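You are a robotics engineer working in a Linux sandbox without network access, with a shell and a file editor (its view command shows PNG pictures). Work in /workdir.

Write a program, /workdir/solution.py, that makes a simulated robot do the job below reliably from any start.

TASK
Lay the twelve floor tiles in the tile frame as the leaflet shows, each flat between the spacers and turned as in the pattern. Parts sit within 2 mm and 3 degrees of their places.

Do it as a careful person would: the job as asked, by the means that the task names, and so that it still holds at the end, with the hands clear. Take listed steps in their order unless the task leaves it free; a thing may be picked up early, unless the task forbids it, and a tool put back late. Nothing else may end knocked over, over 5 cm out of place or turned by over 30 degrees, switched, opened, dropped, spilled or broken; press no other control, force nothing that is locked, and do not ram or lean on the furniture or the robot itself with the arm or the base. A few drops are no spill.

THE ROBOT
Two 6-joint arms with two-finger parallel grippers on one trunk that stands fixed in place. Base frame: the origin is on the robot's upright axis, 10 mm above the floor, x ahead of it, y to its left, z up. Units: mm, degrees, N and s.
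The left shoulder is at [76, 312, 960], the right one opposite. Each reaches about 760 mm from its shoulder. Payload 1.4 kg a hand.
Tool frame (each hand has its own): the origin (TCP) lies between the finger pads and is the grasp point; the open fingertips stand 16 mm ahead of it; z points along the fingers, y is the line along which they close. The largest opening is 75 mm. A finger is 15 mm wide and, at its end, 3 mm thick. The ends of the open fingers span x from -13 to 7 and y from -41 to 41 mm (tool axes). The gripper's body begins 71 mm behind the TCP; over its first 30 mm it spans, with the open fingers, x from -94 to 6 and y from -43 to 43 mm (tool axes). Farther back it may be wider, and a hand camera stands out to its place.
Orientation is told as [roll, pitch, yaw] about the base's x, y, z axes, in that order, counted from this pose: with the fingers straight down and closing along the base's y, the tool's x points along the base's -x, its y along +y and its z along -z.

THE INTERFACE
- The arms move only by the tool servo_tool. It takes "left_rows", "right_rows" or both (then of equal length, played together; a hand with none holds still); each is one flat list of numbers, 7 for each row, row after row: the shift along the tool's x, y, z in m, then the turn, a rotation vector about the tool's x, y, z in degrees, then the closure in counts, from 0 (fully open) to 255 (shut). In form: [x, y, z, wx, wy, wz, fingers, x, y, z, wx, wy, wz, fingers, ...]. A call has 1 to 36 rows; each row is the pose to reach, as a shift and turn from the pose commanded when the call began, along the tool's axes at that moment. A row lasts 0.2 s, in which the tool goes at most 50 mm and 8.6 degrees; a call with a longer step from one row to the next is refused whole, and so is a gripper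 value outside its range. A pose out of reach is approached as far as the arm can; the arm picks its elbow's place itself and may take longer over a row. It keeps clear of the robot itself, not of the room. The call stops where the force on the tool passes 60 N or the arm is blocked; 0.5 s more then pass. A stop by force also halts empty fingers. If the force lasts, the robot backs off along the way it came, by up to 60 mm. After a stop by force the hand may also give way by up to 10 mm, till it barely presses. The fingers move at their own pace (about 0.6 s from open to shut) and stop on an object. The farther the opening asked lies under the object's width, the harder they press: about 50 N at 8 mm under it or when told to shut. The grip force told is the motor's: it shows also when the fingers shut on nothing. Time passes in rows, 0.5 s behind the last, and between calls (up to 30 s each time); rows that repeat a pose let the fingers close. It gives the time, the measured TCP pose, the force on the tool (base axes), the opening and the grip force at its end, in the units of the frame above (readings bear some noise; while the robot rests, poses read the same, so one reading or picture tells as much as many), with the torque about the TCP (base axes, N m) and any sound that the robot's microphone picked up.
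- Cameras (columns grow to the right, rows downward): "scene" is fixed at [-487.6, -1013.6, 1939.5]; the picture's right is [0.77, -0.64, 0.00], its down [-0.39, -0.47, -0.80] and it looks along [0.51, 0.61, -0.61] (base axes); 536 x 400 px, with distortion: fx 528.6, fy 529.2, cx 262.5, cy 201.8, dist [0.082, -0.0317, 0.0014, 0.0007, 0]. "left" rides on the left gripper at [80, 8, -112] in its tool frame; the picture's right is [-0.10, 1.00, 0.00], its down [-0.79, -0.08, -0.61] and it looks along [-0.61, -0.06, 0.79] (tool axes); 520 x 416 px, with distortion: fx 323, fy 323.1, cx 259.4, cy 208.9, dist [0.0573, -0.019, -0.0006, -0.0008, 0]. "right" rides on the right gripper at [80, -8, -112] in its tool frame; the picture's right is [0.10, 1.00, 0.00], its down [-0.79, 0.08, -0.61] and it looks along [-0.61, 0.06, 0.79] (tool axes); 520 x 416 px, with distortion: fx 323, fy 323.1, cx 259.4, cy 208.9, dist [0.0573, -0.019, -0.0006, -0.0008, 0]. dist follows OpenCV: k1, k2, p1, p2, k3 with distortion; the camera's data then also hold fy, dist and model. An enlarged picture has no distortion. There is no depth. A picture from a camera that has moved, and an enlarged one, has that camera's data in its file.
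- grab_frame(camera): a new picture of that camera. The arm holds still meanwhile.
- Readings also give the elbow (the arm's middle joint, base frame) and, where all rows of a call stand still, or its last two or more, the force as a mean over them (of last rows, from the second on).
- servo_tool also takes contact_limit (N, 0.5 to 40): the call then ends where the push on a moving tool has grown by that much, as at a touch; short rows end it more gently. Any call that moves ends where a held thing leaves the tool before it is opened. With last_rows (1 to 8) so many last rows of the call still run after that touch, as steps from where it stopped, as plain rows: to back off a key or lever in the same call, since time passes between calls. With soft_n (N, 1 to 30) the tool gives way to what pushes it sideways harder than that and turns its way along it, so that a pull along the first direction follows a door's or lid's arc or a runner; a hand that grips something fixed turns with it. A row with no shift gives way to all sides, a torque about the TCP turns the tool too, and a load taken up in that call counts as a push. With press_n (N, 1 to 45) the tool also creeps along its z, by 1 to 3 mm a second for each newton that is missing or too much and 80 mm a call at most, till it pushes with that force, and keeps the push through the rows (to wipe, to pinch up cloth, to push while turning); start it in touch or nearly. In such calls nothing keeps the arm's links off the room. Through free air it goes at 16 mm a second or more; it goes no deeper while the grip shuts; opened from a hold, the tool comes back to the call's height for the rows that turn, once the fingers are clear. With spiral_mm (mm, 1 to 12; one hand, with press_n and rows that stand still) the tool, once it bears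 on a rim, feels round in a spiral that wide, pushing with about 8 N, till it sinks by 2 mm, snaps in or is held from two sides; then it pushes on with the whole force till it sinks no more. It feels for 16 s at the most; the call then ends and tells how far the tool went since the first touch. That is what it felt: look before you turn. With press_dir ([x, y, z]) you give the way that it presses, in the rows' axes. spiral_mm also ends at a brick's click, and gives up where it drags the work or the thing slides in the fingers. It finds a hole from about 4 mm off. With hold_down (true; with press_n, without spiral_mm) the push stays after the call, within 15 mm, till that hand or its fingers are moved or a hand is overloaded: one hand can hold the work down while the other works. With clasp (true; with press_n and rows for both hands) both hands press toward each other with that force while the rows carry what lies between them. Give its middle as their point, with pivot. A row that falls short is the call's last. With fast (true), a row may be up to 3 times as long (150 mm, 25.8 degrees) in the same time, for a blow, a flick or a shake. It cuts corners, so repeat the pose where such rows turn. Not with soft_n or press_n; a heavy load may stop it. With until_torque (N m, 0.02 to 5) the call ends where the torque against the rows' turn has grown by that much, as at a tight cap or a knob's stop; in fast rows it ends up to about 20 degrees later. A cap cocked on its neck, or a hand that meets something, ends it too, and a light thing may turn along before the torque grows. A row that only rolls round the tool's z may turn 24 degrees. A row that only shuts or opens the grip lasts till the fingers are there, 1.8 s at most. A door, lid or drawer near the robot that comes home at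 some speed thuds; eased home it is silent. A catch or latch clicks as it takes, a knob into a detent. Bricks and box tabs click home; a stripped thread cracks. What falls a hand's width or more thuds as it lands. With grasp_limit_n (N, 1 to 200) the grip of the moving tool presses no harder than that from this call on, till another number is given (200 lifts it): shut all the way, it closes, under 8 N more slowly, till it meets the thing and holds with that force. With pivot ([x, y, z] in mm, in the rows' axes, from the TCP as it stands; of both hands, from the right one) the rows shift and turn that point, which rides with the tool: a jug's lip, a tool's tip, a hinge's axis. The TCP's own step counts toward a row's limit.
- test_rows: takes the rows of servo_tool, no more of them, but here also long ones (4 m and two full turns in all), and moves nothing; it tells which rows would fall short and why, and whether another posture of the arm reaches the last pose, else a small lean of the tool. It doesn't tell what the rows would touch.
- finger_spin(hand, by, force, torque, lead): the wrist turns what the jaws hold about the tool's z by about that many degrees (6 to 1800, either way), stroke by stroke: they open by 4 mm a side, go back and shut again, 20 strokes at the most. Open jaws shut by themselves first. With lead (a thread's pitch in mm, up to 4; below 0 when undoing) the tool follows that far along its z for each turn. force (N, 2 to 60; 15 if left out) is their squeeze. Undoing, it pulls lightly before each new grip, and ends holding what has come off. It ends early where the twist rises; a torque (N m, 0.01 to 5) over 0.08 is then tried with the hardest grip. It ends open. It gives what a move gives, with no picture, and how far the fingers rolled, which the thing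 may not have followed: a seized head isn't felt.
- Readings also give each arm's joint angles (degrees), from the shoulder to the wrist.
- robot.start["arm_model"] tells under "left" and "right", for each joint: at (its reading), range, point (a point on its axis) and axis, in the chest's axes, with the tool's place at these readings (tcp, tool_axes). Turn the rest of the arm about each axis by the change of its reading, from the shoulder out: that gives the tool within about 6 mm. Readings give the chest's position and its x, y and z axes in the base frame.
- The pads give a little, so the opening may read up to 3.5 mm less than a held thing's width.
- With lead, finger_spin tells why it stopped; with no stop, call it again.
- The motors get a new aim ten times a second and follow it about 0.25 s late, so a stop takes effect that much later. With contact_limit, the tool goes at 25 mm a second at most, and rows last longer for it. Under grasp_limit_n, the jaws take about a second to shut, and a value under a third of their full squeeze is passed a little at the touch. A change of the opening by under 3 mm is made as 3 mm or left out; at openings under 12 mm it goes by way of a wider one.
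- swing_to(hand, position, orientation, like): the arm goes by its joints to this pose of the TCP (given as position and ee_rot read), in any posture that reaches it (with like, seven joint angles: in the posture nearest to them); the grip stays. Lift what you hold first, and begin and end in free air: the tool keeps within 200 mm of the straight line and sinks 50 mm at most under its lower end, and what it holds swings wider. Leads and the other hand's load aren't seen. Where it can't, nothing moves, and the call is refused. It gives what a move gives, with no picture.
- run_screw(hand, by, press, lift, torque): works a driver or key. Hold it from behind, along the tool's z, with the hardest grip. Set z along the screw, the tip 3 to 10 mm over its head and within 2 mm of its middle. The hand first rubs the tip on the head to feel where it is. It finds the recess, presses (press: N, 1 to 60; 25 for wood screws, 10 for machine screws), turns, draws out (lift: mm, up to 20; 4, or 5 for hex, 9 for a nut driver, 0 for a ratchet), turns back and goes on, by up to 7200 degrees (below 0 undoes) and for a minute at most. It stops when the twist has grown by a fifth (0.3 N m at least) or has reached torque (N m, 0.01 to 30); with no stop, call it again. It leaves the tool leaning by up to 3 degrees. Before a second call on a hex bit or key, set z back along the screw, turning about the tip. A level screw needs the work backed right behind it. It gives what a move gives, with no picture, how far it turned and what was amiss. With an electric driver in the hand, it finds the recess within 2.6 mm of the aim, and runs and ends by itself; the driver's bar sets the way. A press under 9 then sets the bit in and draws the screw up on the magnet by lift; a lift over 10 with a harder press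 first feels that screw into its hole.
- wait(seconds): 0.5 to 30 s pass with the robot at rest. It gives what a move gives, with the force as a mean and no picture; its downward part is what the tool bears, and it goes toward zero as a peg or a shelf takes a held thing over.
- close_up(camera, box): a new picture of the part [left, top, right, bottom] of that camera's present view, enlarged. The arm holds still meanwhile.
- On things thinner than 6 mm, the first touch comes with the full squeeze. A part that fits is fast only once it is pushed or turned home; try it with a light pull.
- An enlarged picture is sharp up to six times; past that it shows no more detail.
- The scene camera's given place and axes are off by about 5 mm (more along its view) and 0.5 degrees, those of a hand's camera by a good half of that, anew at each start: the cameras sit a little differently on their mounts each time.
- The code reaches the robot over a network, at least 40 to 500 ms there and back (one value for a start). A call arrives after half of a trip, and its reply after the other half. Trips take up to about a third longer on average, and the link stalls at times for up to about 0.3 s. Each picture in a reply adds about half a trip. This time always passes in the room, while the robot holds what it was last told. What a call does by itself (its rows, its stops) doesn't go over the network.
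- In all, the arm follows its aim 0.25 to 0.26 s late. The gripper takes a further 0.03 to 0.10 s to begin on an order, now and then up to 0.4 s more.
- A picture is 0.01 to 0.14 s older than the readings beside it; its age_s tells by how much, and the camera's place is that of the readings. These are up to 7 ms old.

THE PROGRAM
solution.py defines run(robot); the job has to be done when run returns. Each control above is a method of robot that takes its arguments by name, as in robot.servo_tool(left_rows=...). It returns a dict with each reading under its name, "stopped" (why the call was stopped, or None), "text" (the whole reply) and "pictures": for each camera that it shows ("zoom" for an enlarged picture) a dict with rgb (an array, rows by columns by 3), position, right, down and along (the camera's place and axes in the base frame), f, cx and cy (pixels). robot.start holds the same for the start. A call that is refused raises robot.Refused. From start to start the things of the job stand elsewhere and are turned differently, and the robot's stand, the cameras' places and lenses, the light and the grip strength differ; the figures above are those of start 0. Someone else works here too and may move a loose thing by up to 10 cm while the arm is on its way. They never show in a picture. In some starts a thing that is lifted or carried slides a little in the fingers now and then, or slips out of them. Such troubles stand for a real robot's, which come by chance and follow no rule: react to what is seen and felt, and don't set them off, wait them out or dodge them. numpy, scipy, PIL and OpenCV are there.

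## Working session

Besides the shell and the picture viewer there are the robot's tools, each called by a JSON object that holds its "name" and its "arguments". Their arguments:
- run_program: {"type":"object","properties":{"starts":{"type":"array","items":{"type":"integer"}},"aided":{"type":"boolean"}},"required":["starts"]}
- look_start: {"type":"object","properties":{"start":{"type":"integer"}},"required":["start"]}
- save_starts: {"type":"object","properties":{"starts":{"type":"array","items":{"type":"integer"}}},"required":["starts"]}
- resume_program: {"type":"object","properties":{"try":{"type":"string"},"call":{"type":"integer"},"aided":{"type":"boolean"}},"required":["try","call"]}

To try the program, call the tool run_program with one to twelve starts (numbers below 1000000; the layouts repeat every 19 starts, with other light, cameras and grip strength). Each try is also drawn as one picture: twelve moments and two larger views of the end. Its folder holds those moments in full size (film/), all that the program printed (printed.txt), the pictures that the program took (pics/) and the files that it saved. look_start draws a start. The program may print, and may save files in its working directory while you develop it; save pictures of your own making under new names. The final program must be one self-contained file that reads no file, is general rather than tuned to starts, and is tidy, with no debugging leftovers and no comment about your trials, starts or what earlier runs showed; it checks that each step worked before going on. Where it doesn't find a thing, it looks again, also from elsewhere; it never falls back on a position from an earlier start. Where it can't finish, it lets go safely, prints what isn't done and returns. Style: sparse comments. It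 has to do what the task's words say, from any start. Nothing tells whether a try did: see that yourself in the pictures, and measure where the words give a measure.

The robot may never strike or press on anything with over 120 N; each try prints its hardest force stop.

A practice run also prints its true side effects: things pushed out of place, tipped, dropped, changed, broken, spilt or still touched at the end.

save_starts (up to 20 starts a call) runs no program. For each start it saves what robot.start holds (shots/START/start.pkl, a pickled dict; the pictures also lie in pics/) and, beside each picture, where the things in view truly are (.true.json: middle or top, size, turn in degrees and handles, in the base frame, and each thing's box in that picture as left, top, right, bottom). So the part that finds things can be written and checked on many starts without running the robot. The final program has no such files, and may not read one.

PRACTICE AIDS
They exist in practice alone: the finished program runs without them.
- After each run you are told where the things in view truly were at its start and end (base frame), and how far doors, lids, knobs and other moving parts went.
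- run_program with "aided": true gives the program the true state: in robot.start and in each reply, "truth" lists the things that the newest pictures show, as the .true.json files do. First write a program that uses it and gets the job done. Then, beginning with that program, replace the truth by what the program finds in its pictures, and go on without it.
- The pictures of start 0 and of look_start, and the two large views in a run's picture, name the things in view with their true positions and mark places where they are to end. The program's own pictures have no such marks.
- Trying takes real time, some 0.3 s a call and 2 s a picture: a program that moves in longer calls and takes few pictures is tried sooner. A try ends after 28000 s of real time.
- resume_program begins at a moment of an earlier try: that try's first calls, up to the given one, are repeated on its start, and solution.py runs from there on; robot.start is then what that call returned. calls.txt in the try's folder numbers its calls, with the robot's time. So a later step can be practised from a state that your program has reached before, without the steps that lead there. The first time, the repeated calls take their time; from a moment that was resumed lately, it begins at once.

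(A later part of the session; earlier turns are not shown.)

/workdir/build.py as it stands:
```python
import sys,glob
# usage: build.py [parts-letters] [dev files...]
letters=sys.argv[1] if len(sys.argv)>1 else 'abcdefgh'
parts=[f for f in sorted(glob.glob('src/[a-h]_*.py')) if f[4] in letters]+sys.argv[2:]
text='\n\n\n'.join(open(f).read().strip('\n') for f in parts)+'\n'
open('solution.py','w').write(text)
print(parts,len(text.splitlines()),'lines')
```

```bash
cd /workdir; python3 build.py abcdefg; awk 'length>120' solution.py | head; wc -l solution.py; cp solution.py solution_v3.py; python3 -m pyflakes solution.py 2>&1 | head; grep -n "print\|open(\|imwrite\|trace\|toss\|phantom" solution.py
```

```text
['src/a_geom.py', 'src/b_arm.py', 'src/c_shapes.py', 'src/d_vision.py', 'src/e_bench.py', 'src/f_plan.py', 'src/g_job.py'] 1575 lines
1575 solution.py
python3.13: No module named pyflakes
1562:                print(f"Setback: {setback}.")
1571:        print("Not laid, or not seen to be seated: " + "; ".join(undone) if undone else "All twelve tiles are laid.")
```

```bash
cd /workdir; sed -n 1,520p solution.py
```

```text
"""Lays twelve floor tiles in their frame, row by row, guided by the hand cameras."""
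import contextlib
import itertools

import cv2
import numpy as np
from numpy.linalg import inv, norm
from scipy.ndimage import gaussian_filter1d
from scipy.spatial.transform import Rotation

RAD = np.pi / 180
FACE_UP, FACE_DOWN, ON_EDGE = range(3)


# ---------------------------------------------------------------- poses

def rx(a):
    c, s = np.cos(a * RAD), np.sin(a * RAD)
    return np.array([[1, 0, 0], [0, c, -s], [0, s, c]])


def ry(a):
    c, s = np.cos(a * RAD), np.sin(a * RAD)
    return np.array([[c, 0, s], [0, 1, 0], [-s, 0, c]])


def rz(a):
    c, s = np.cos(a * RAD), np.sin(a * RAD)
    return np.array([[c, -s, 0], [s, c, 0], [0, 0, 1]])


def pose(p=(0, 0, 0), rot=np.eye(3)):
    T = np.eye(4)
    T[:3, :3], T[:3, 3] = rot, p
    return T


def rotvec(rot):
    return Rotation.from_matrix(rot).as_rotvec(degrees=True)


def turn(v):
    return Rotation.from_rotvec(v, degrees=True).as_matrix()


def moved(T, v):
    """T shifted by v[:3] and turned about its own origin by v[3:], both in outer axes."""
    return pose(T[:3, 3] + v[:3], turn(v[3:]) @ T[:3, :3])


def gap(A, B):
    """The step v with moved(B, v) == A."""
    return np.r_[A[:3, 3] - B[:3, 3], rotvec(A[:3, :3] @ B[:3, :3].T)]


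def apart(A, B):
    return norm(A[:2, 3] - B[:2, 3])


def raised(T, dz):
    return pose(T[:3, 3] + (0, 0, dz), T[:3, :3])


def apply(T, points):
    return np.asarray(points, float) @ T[:3, :3].T + T[:3, 3]


def yaw_of(T):
    return np.arctan2(T[1, 0] - T[0, 1], T[0, 0] + T[1, 1]) / RAD


def tilt_of(T):
    return np.arccos(np.clip(T[2, 2], -1, 1)) / RAD


def wrap(a, period=360):
    return (a + period / 2) % period - period / 2


# ---------------------------------------------------------------- the arms

DOWN = np.diag([-1.0, 1, -1])
SIDES = {"left": 1, "right": -1}
UPPER, FORE, FORE_BEND, WRIST = 264.0, 252.24, 13.76, 74.0
WRIST_TO_TCP = np.array([44.0, 0, 166.3])


def facing(yaw, lean=0.0):
    return rz(yaw) @ ry(-lean) @ DOWN


def forward(side, q):
    lean = 180 - q[1] - q[2] - q[3]
    angles = np.array([q[1], q[1] + q[2] - FORE_BEND, 180 - lean]) * RAD
    links = np.array([UPPER, FORE, WRIST])
    rot = rz(q[0]) @ ry(-lean) @ rx(q[4]) @ rz(q[5]) @ DOWN
    wrist = rz(q[0]) @ (20 + links @ np.sin(angles), 0, links @ np.cos(angles))
    return pose(wrist + (60, 300 * side, 960) + rot @ WRIST_TO_TCP, rot)


def joints(side, T, reach=UPPER + FORE):
    """Joint angles for a tool pose; a wrist beyond reach is drawn in at its own height."""
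    w = T[:3, 3] - T[:3, :3] @ WRIST_TO_TCP - (60, 300 * side, 960)
    az = np.arctan2(w[1], w[0]) / RAD
    rot = rz(-az) @ T[:3, :3] @ DOWN
    lean = np.arctan2(-rot[0, 2], rot[2, 2]) / RAD
    r = np.hypot(w[0], w[1]) - 20 - WRIST * np.sin(lean * RAD)
    z = w[2] + WRIST * np.cos(lean * RAD)
    r = min(r, np.sqrt(max(reach ** 2 - z * z, 0)))
    bend = np.arccos(np.clip((r * r + z * z - UPPER ** 2 - FORE ** 2) / (2 * UPPER * FORE), -1, 1))
    shoulder = (np.arctan2(r, z) - np.arctan2(FORE * np.sin(bend), UPPER + FORE * np.cos(bend))) / RAD
    elbow = bend / RAD + FORE_BEND
    return np.array([az, shoulder, elbow, 180 - lean - shoulder - elbow,
                     np.arcsin(-rot[1, 2]) / RAD, np.arctan2(rot[1, 0], rot[1, 1]) / RAD])


def jacobian(side, q, point=np.eye(4)):
    T = forward(side, q) @ point
    return np.array([gap(forward(side, q + d) @ point, T) for d in np.eye(6) * 0.01]).T * 100


LOWEST = np.array([-100.0, -35, 38, -88, -88, -118])
HIGHEST = np.array([100.0, 95, 160, 88, 88, 118])
REACH = 504.0
DEAD_BAND = np.array([[-0.5, -1.1, -1.2, -0.5, -0.75, -0.6], [0.45, 0.85, 0.55, 0.7, 0.7, 0.65]])
BAND_UNDER_LOAD = np.array([[0, -1.2, 0, -1.4, 0.7, 0], [0, 0.5, 0, -0.3, 0.5, 0]])
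STICK = np.array([0.25, 0.25, 0.35, 0.4, 0.35, 0.4])
SCATTER = np.array([0.05, 0.08, 0.16, 0.09, 0.06, 0.08])
JOINT_SETS = [list(c) for n in range(1, 7) for c in itertools.combinations(range(6), n)]
FULL_OPENING = 75.0
HAND_CORNERS = [(100, 0, -112)] + [(x, y, -85) for x in (-94, 6) for y in (-60, 60)]
BODY_FRONT, BODY_TOP = 180, 930


class Setback(Exception):
    """A step went wrong; the work goes on after a fresh look."""


class FrameLost(Setback):
    """The frame has to be sought anew."""


class Arm:
    """Drives one arm joint by joint, leading each joint by its dead band."""

    def __init__(self, robot, name):
        self.robot, self.name, self.side = robot, name, SIDES[name]
        self.offsets, self.flange = np.zeros(6), np.eye(4)
        self.gains, self.parked, self.calibrated = [], False, False
        self.trim = np.zeros((2, 6))
        self.closure, self.floor = 0, 0
        self.take(robot.start)
        self.aim = self.q
        self.mount = inv(self.reading) @ camera_pose(robot.start["pictures"][name])
        self.camera = self.mount
        self.synchronise()

    def take(self, reply):
        self.reply = reply
        rot = Rotation.from_euler("xyz", reply[self.name + "_ee_rot"], degrees=True).as_matrix()
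        self.reading = pose(reply[self.name + "_position"], rot @ DOWN)
        self.q = joints(self.side, self.reading)
        self.width = reply[self.name + "_width"]

    @property
    def tool(self):
        return forward(self.side, self.q + self.offsets) @ self.flange

    @property
    def holding(self):
        return self.closure == 255 and 2 * HALF - 6 < self.width < 2 * HALF + 3

    def solve(self, T):
        return joints(self.side, T @ inv(self.flange)) - self.offsets

    def margin(self, T):
        """Degrees to the nearest joint limit; 4 mm to the robot's body or 1 mm over the work count as one."""
        q, (x, _, z) = self.solve(T), apply(T, HAND_CORNERS).T
        return min(*(q - LOWEST), *(HIGHEST - q), *np.maximum(x - BODY_FRONT, z - BODY_TOP) / 4, *(z - self.floor))

    def synchronise(self):
        """Makes the commanded pose known, by commanding the pose that is read."""
        self.aim = self.q
        try:
            self.take(self.robot.swing_to(
                hand=self.name, position=list(self.reply[self.name + "_position"]),
                orientation=list(self.reply[self.name + "_ee_rot"]),
                like=list(self.reply[self.name + "_joint angles"])))
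        except self.robot.Refused:
            pass

    def play(self, path):
        """Commands a path of joint angles, with rows put in where a step is too long."""
        path = list(path)
        while path:
            base, rows = inv(forward(self.side, self.aim)), []
            while path and len(rows) < 7 * 22:
                step = gap(forward(self.side, path[0]), forward(self.side, self.aim))
                parts = np.ceil(max(norm(step[:3]) / 42, norm(step[3:]) / 7.8))
                self.aim = path.pop(0) if parts <= 1 else self.aim + (path[0] - self.aim) / parts
                row = base @ forward(self.side, self.aim)
                rows += [*(row[:3, 3] / 1000), *rotvec(row[:3, :3]), self.closure]
            try:
                self.take(self.robot.servo_tool(**{self.name + "_rows": [float(v) for v in rows]}))
                trouble = self.reply["stopped"] or abs(self.aim - self.q).max() > 8 and "the pose was not reached"
            except self.robot.Refused as refusal:
                trouble = refusal
            if trouble or "as far as the arm can" in self.reply["text"]:
                self.synchronise()
            if trouble:
                raise Setback(f"{self.name} arm: {trouble}")

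    def lead(self, q, way=np.zeros(6)):
        """How far the command must lie beyond q for each joint to turn that way, or to rest."""
        load = np.sin(RAD * np.array([0, q[1], 0, 180 - q[1:4].sum(), q[4], 0]))
        band = DEAD_BAND + BAND_UNDER_LOAD * load + self.trim
        return np.select([way < 0, way > 0], band, band.mean(0))

    def finish(self, path, goal, way):
        """Plays the path, lets the joints rest in mid band, and learns from those that were led."""
        self.play(path + [goal + self.lead(goal)])
        for j in np.flatnonzero(way):
            self.trim[int(way[j] > 0), j] += 0.4 * np.clip(goal[j] - self.q[j], -0.5, 0.5)
        self.trim = np.clip(self.trim, -1.2, 1.2)

    def go(self, *stations, pace=25):
        """Straight runs of the TCP through the stations; the wrist turns by way of its joints."""
        line, self.parked = [self.q], False
        for T in stations:
            here, goal = line[-1], self.solve(T)
            A, B = forward(self.side, here), forward(self.side, goal)
            step = gap(B, A)
            n = int(max(norm(step[:3]) / pace, norm(step[3:]) / 5, norm((goal - here)[[0, 5]], 1) / 5)) + 2
            for s in np.arange(1, n + 1) / n:
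                s -= 0.08 * np.sin(2 * np.pi * s)
                between = pose(A[:3, 3] + s * step[:3], forward(self.side, here + s * (goal - here))[:3, :3])
                line.append(np.clip(joints(self.side, between, REACH), LOWEST, HIGHEST))
        steps = np.diff(line, axis=0)
        way, path = np.zeros(6), []
        for q, step in zip(line[1:], steps):
            way = np.where(abs(step) > 0.02, np.sign(step), way)
            if not path:
                path.append(self.q + 0.8 * self.lead(q, way) + 0.2 * self.lead(q))
            path.append(q + self.lead(q, way))
        self.finish(path + path[-1:] * 3, line[-1], way * (steps[-4:].sum(0) * way > 0.5))

    def shift(self, change):
        """Turns the joints by small angles; a step too small to break free takes a run-up."""
        way, goal = np.sign(change), self.q + change
        back = -way * (abs(change) < STICK)
        start = self.q + back * STICK
        path = [start + self.lead(goal, back)] * 2 if back.any() else []
        path += [start + s * (goal - start) + self.lead(goal, way) for s in (0, 0.5, 1, 1, 1, 1)]
        self.finish(path, goal, way)

    def misfit(self, target, limits, point, slide=0):
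        """The error of a point of the tool and its Jacobian, both in units of the limits.

        With slide, the sideways error counts where the shoulder alone would lower the point to
        that many mm below the target.
        """
        J = jacobian(self.side, self.q + self.offsets, self.flange @ point)
        error, weigh = gap(target, self.tool @ point), np.eye(6)
        if slide:
            weigh[:2, 2] = -J[:2, 1] / J[2, 1]
            error[:2] -= weigh[:2, 2] * slide
        error = weigh @ error / limits
        worst = max(norm(error[:2]), abs(error[2]), norm(error[3:5]), abs(error[5]))
        return worst, error, weigh @ J / np.c_[limits]

    def settle(self, target, limits, point=np.eye(4), slide=0, tries=10):
        """Corrects again and again, each time by those joints that promise the least error."""
        for attempt in range(tries):
            worst, error, J = self.misfit(target, limits, point, slide)
            if worst < 1 + 0.03 * attempt:
                return True
            options = []
            for chosen in JOINT_SETS:
                change = np.zeros(6)
                change[chosen] = np.linalg.lstsq(J[:, chosen], error, rcond=None)[0]
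                left = norm(error - J @ change) ** 2 + norm(J[:, chosen] * SCATTER[chosen]) ** 2
                options.append((left, tuple(change)))
            self.shift(np.clip(min(options)[1], -3, 3))
        return self.misfit(target, limits, point, slide)[0] < 2.5

    def sink(self, depth):
        """Lowers (or lifts) the tool by the shoulder alone, which keeps it on a known arc."""
        rate = jacobian(self.side, self.q + self.offsets)[2, 1]
        goal = self.q - np.eye(6)[1] * depth / rate
        lead = self.lead(goal, np.sign(goal - self.q))
        path = [self.q + s * (goal - self.q) + lead for s in (0, 0.25, 0.5, 0.75, 1, 1, 1)]
        self.finish(path, goal, np.zeros(6))

    def grip(self, opening):
        self.closure = int(round(np.clip(3.4 * (FULL_OPENING - opening), 0, 255)))
        self.play([self.q + self.lead(self.q)] * 5)

    def snap(self, box):
        try:
            return self.robot.close_up(camera=self.name, box=[float(v) for v in box])["pictures"]["zoom"]
        except self.robot.Refused as refusal:
            raise Setback(f"{self.name} camera: {refusal}") from refusal

    def look(self):
        picture = self.snap(WIDE)
        self.gains.append(white_balance(picture))
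        return View(picture, self.tool, self.camera, self.width, np.median(self.gains, axis=0))

    def enlarge(self, view, T, lie=FACE_UP):
        """A closer view of the tile at T in the present wide view."""
        pixels = view.project(apply(T, TILE_CORNERS[lie]))[0]
        size = np.array(WIDE[2:])
        half = size * min(((np.ptp(pixels, axis=0) + 24) / size).max() * 0.58, 0.5)
        middle = np.clip((pixels.min(0) + pixels.max(0)) / 2, half, size - half)
        picture = self.snap(np.clip(np.r_[middle - half, middle + half], 0, np.r_[size, size]))
        return View(picture, view.tool, self.camera, self.width, np.median(self.gains, axis=0))

    def measure(self, view, colour, T, blockers, lie):
        """Fits a tile in the wide view, and then more finely in a closer one."""
        tile = fit_tile(view, colour, T, blockers, CLOSE_EDGES, lie)
        if not tile.sure and lie == FACE_UP:
            tile = next((t for t in find_tiles(view, T, 24) if t.colour == colour), tile)
        finer = fit_tile(self.enlarge(view, tile.pose, lie), colour, tile.pose, blockers, CLOSE_EDGES, lie)
        return finer if finer.match > tile.match - 0.15 * (lie == FACE_UP) else tile

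    def bearing(self, point):
        return np.arctan2(point[1] - 300 * self.side, point[0] - 60) / RAD

    def viewpoint(self, point, distance, swing, slant):
        """A pose within reach that shows the point clear of the fingers, or None."""
        for lean in sorted((0, 10, 20, 30, 40), key=lambda a: abs(a - slant)):
            rot = facing(self.bearing(point) + swing, lean)
            T = pose(point - rot @ (distance * ry(-24)[:, 2] + self.camera[:3, 3]), rot)
            if self.margin(T) > 3 and T[0, 3] > 200 and T[2, 3] > point[2] + 70:
                return T


def camera_pose(picture):
    u, _, v = np.linalg.svd(np.array([picture["right"], picture["down"], picture["along"]]).T)
    return pose(picture["position"], u @ v)


# ---------------------------------------------------------------- shapes
# A tile's origin is the middle of its top, with x toward the middle of the pattern.
# An upset tile's origin is the middle of its uppermost side; on edge, its face looks along x.
# The frame's origin is the middle of the rim's top, with x along the long rows.

HALF, THICK, PITCH, ROUNDING, DECAL = 24.5, 16.0, 53.0, 0.56, 0.1
RIM_OUT, RIM_IN = (125.9, 99.4), (104.95, 78.45)
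RIM_HEIGHT, BED, SPACER_TOP, SEATED_TOP = 21.0, -5.65, -1.0, 10.0
COLOURS = ("red", "blue", "yellow")
HALF_SIZES = np.array([(HALF, HALF, THICK / 2), (HALF, HALF, THICK / 2), (THICK / 2, HALF, HALF)])
CHANNELS = {"white": lambda c: c.min(-1), "light": lambda c: c.mean(-1), "lit": lambda c: c[..., 0],
            "green": lambda c: c[..., 1], "red": lambda c: c @ (1, -1, 0), "blue": lambda c: c @ (-1, 0, 1),
            "yellow": lambda c: c @ (1, 0, -1),
            "same": lambda c: -norm((c - c[:, -3:].mean(1, keepdims=True)) @ (np.eye(3) - 0.2), axis=-1)}
BLOOM = np.array([0.25, 0.25, 0.25, 0, 0, 0, 0, 0])
ALWAYS = (0, 0, 0, -1)


def line(a, b, toward, channel, n, shown=ALWAYS, also=ALWAYS, rounding=0):
    """Edge points: place, tangent, the side where the channel is higher, the channel, the radius
    by which the edge is rounded, and two planes beyond which the camera must be to see it."""
    a, b = np.array(a, float), np.array(b, float)
    return [np.r_[a + (b - a) * (k + 0.5) / n, (b - a) / norm(b - a), toward, list(CHANNELS).index(channel), rounding,
                  shown, also] for k in range(n)]


def arc(centre, radius, first, last, outward, channel, n):
    return [line((*centre, DECAL) + r @ (radius, -1, 0), (*centre, DECAL) + r @ (radius, 1, 0), outward * r[:, 0],
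                 channel, 1)[0] for r in map(rz, np.linspace(first, last, n))]


def is_mark(colour, x, y):
    if colour == "red":
        r = np.hypot(x - 24.6, y - 24.6)
        return (r < 12.03) | (r > 28.56) & (r < 38.45)
    if colour == "blue":
        return (abs(y) < (x - 6.76) * 0.774) | (x < -3.76) & (x > -13.8)
    return abs(y) < (x + 17.64) * 0.4886


def is_bright(colour, x, y):
    if colour == "yellow":
        return ~is_mark(colour, x, y) | (np.hypot(x - HALF, y) < 8.4)
    return is_mark(colour, x, y)


def brightness(colour, rgb):
    return CHANNELS["lit" if colour == "yellow" else "white"](rgb)


def mark_edges(colour):
    if colour == "red":
        return (arc((24.62, 24.62), 12.03, 198, 252, -1, "white", 8)
                + arc((24.62, 24.62), 28.56, 189, 261, 1, "white", 20)
                + arc((24.62, 24.62), 38.45, 187, 263, -1, "white", 26))
    if colour == "blue":
        edges = (line((-3.76, -23, DECAL), (-3.76, 23, DECAL), (-1, 0, 0), "white", 20)
                 + line((-13.8, -23, DECAL), (-13.8, 23, DECAL), (1, 0, 0), "white", 20))
        for s in (-1, 1):
            edges += line((22.66, s * 12.32, DECAL), (8.72, s * 1.54, DECAL), (1, -s, 0), "white", 12)
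        return edges
    edges = arc((24.36, 0), 8.35, 115, 245, -1, "light", 12)
    for s in (-1, 1):
        edges += line((21.3, s * 19.01, DECAL), (-14.6, s * 1.47, DECAL), (-0.5, s, 0), "lit", 22)
    return edges


def tile_edges(colour, with_foot):
    edges, h, top, foot = mark_edges(colour), 24.42 - ROUNDING, -ROUNDING, ROUNDING - 15.92
    for side in map(rz, (0, 90, 180, 270)):
        out = side[:, 0]
        far = line(side @ (h, -22, top), side @ (h, 22, top), side @ (-1, 0, -1), "same", 18, (*-out, -HALF),
                   rounding=ROUNDING)
        edges += [e for e in far if not any(is_mark(colour, *(e[:2] + d * e[3:5])) for d in (-2, 2))]
        if colour != "yellow":
            near = line(side @ (24.42, -24, -0.37), side @ (24.42, 24, -0.37), -out, "white", 32, (*out, 32))
            edges += [e for e in near if all(is_mark(colour, *(e[:2] + d * e[3:5])) for d in (-1.5, 1.5))]
        for s in (-1, 1):
            for channel, z in ((colour, -1.5), ("same", -7.5))[:1 + with_foot]:
                edges += line(side @ (h, s * h, z), side @ (h, s * h, z - 6), side @ (0, -s, 0), channel, 7,
                              (*out, 2 * HALF), (*-s * side[:, 1], -HALF), ROUNDING)
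        for channel in (colour, "same") if with_foot else ():
            edges += line(side @ (h, -24, foot), side @ (h, 24, foot), side @ (-1, 0, 1), channel, 6,
                          (*out, 2 * HALF), rounding=ROUNDING)
    return np.array(edges)


def block_edges(colour, lie):
    """The outline and the inner edges of a tile, whatever its pattern."""
    edges, size = [], HALF_SIZES[lie]
    middle = np.array([0, 0, -size[2]])
    for a, b in itertools.permutations(np.r_[np.eye(3), -np.eye(3)], 2):
        if a @ b == 0:
            at, along = middle + (a + b) * (size - ROUNDING), np.cross(a, b) * (size - 1)
            front, side = (np.r_[n, n @ (middle + n * size)] for n in (a, b))
            ends, n = (at - along, at + along), round(norm(along) / 2.5)
            for channel in (colour, "same"):
                edges += line(*ends, -a - b, channel, n, front, -side, ROUNDING)
            edges += line(*ends, a - b, "same", n // 2, front + (0, 0, 0, 30), side + (0, 0, 0, 30))
    return np.array(edges)


def frame_edges():
    edges = []
    for k, side in enumerate(map(rz, (0, 90, 180, 270))):
        for size, z, toward, channel, beyond in ((RIM_OUT, 0, -1, "yellow", -1), (RIM_OUT, -4.5, -1, "yellow", 1),
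                                                 (RIM_IN, 0, 1, "yellow", 1), (RIM_IN, BED, -1, "white", -1)):
            r = 0.75 * (z == 0)
            x, y = size[k % 2] + toward * r, size[1 - k % 2] - 3
            edges += line(side @ (x, -y, z - r), side @ (x, y, z - r), side @ (toward, 0, 0), channel, 50,
                          (*beyond * side[:, 0], beyond * x), rounding=r)
        across, along = ((4, 3), (3, 4))[k % 2]
        for i, j in itertools.product(range(1, across), range(along)):
            x, y = (i - across / 2) * PITCH - 1.14, (j - (along - 1) / 2) * PITCH
            edges += line(side @ (x, y - 19, -2.52), side @ (x, y + 19, -2.52), side @ (-1, 0, -1),
                          "light", 9, (*-side[:, 0], -x), rounding=2.22)
    return np.array(edges)


def finger_edges(opening):
    edges = []
    for s, (a, b, toward, n) in itertools.product((-1, 1), FINGER_OUTLINE):
        a, b = ((x, s * (y + opening / 2), z) for x, y, z in (a, b))
        edges += line(a, b, np.multiply(toward, (1, s, 1)), "green", n)
    return np.array(edges)


def tile_template(colour, yaw):
    """A tile's top in 2 mm cells: its extent, and its brightness with mean 0 and norm 1."""
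    x, y = np.tensordot(rz(-yaw)[:2, :2], np.mgrid[-49:50, -49:50] * 2 / 3, 1)
    extent, bright = (cv2.resize(a.astype(np.float32), (33, 33), interpolation=cv2.INTER_AREA)
                      for a in (np.maximum(abs(x), abs(y)) < HALF - 2, is_bright(colour, x, y)))
    pattern = bright - np.average(bright, weights=extent)
    return extent, extent * pattern / np.sqrt((extent * pattern ** 2).sum())


def frame_template(yaw, cell):
    reach = int(180 / cell)
    x, y = abs(np.tensordot(rz(-yaw)[:2, :2], np.mgrid[-reach:reach + 1, -reach:reach + 1] * cell, 1))
    off = abs(np.maximum(x - RIM_IN[0], y - RIM_IN[1]) - 10.4)
    return np.select([off < 10, off < 12, off < 22], [1.0, 0, -1.0]).astype(np.float32)


TILE_EDGES = {c: tile_edges(c, False) for c in COLOURS}
CLOSE_EDGES = {c: tile_edges(c, True) for c in COLOURS}
BLOCK_EDGES = {(c, lie): block_edges(c, lie) for c in COLOURS for lie in (FACE_DOWN, ON_EDGE)}
FRAME_EDGES = frame_edges()
FINGER_OUTLINE = [((4.5, 0, 16), (-4, 0, 16), (0, -1, 0), 14),
                  ((-9, 0, 11.2), (-19, 0, -2.1), (0, -1, 0), 8),
                  ((7, 3.09, 14), (7, 5.57, 0), (0, 1, 0), 14),
                  ((6.97, 0.4, 16), (6.68, 1.4, 16), (1, 0, 1), 3)]


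def outline(x, y, n):
    t = np.linspace(-1, 1, n)
    return np.array([p for a in t for s in (-1, 1) for p in ((a * x, s * y, 0), (s * x, a * y, 0))])


TILE_CORNERS = HALF_SIZES[:, None] * list(itertools.product((-1, 1), (-1, 1), (-2, 0)))
TILE_TOP = np.mgrid[-23:24:2, -23:24:2, 0:1].reshape(3, -1).T
TILE_OUTLINE, RIM_OUTLINE = outline(HALF, HALF, 15), outline(*RIM_OUT, 40)


class Cell:
    """A place in the pattern: every tile turns its x side (a red one its x-y corner) inward."""

    def __init__(self, column, row):
        x, y = (column - 1.5) * PITCH, (row - 1) * PITCH
        at_end, outer = column in (0, 3), row != 1
        self.column, self.row = column, row
        self.colour = "red" if at_end and outer else "blue" if at_end or outer else "yellow"
        inward = np.arctan2(-np.sign(y), -np.sign(x) * (at_end or not outer)) / RAD
        self.pose = pose((x, y, SEATED_TOP), rz(inward - 45 * (self.colour == "red")))
        self.laid, self.checked = None, False


# ---------------------------------------------------------------- seeing
```

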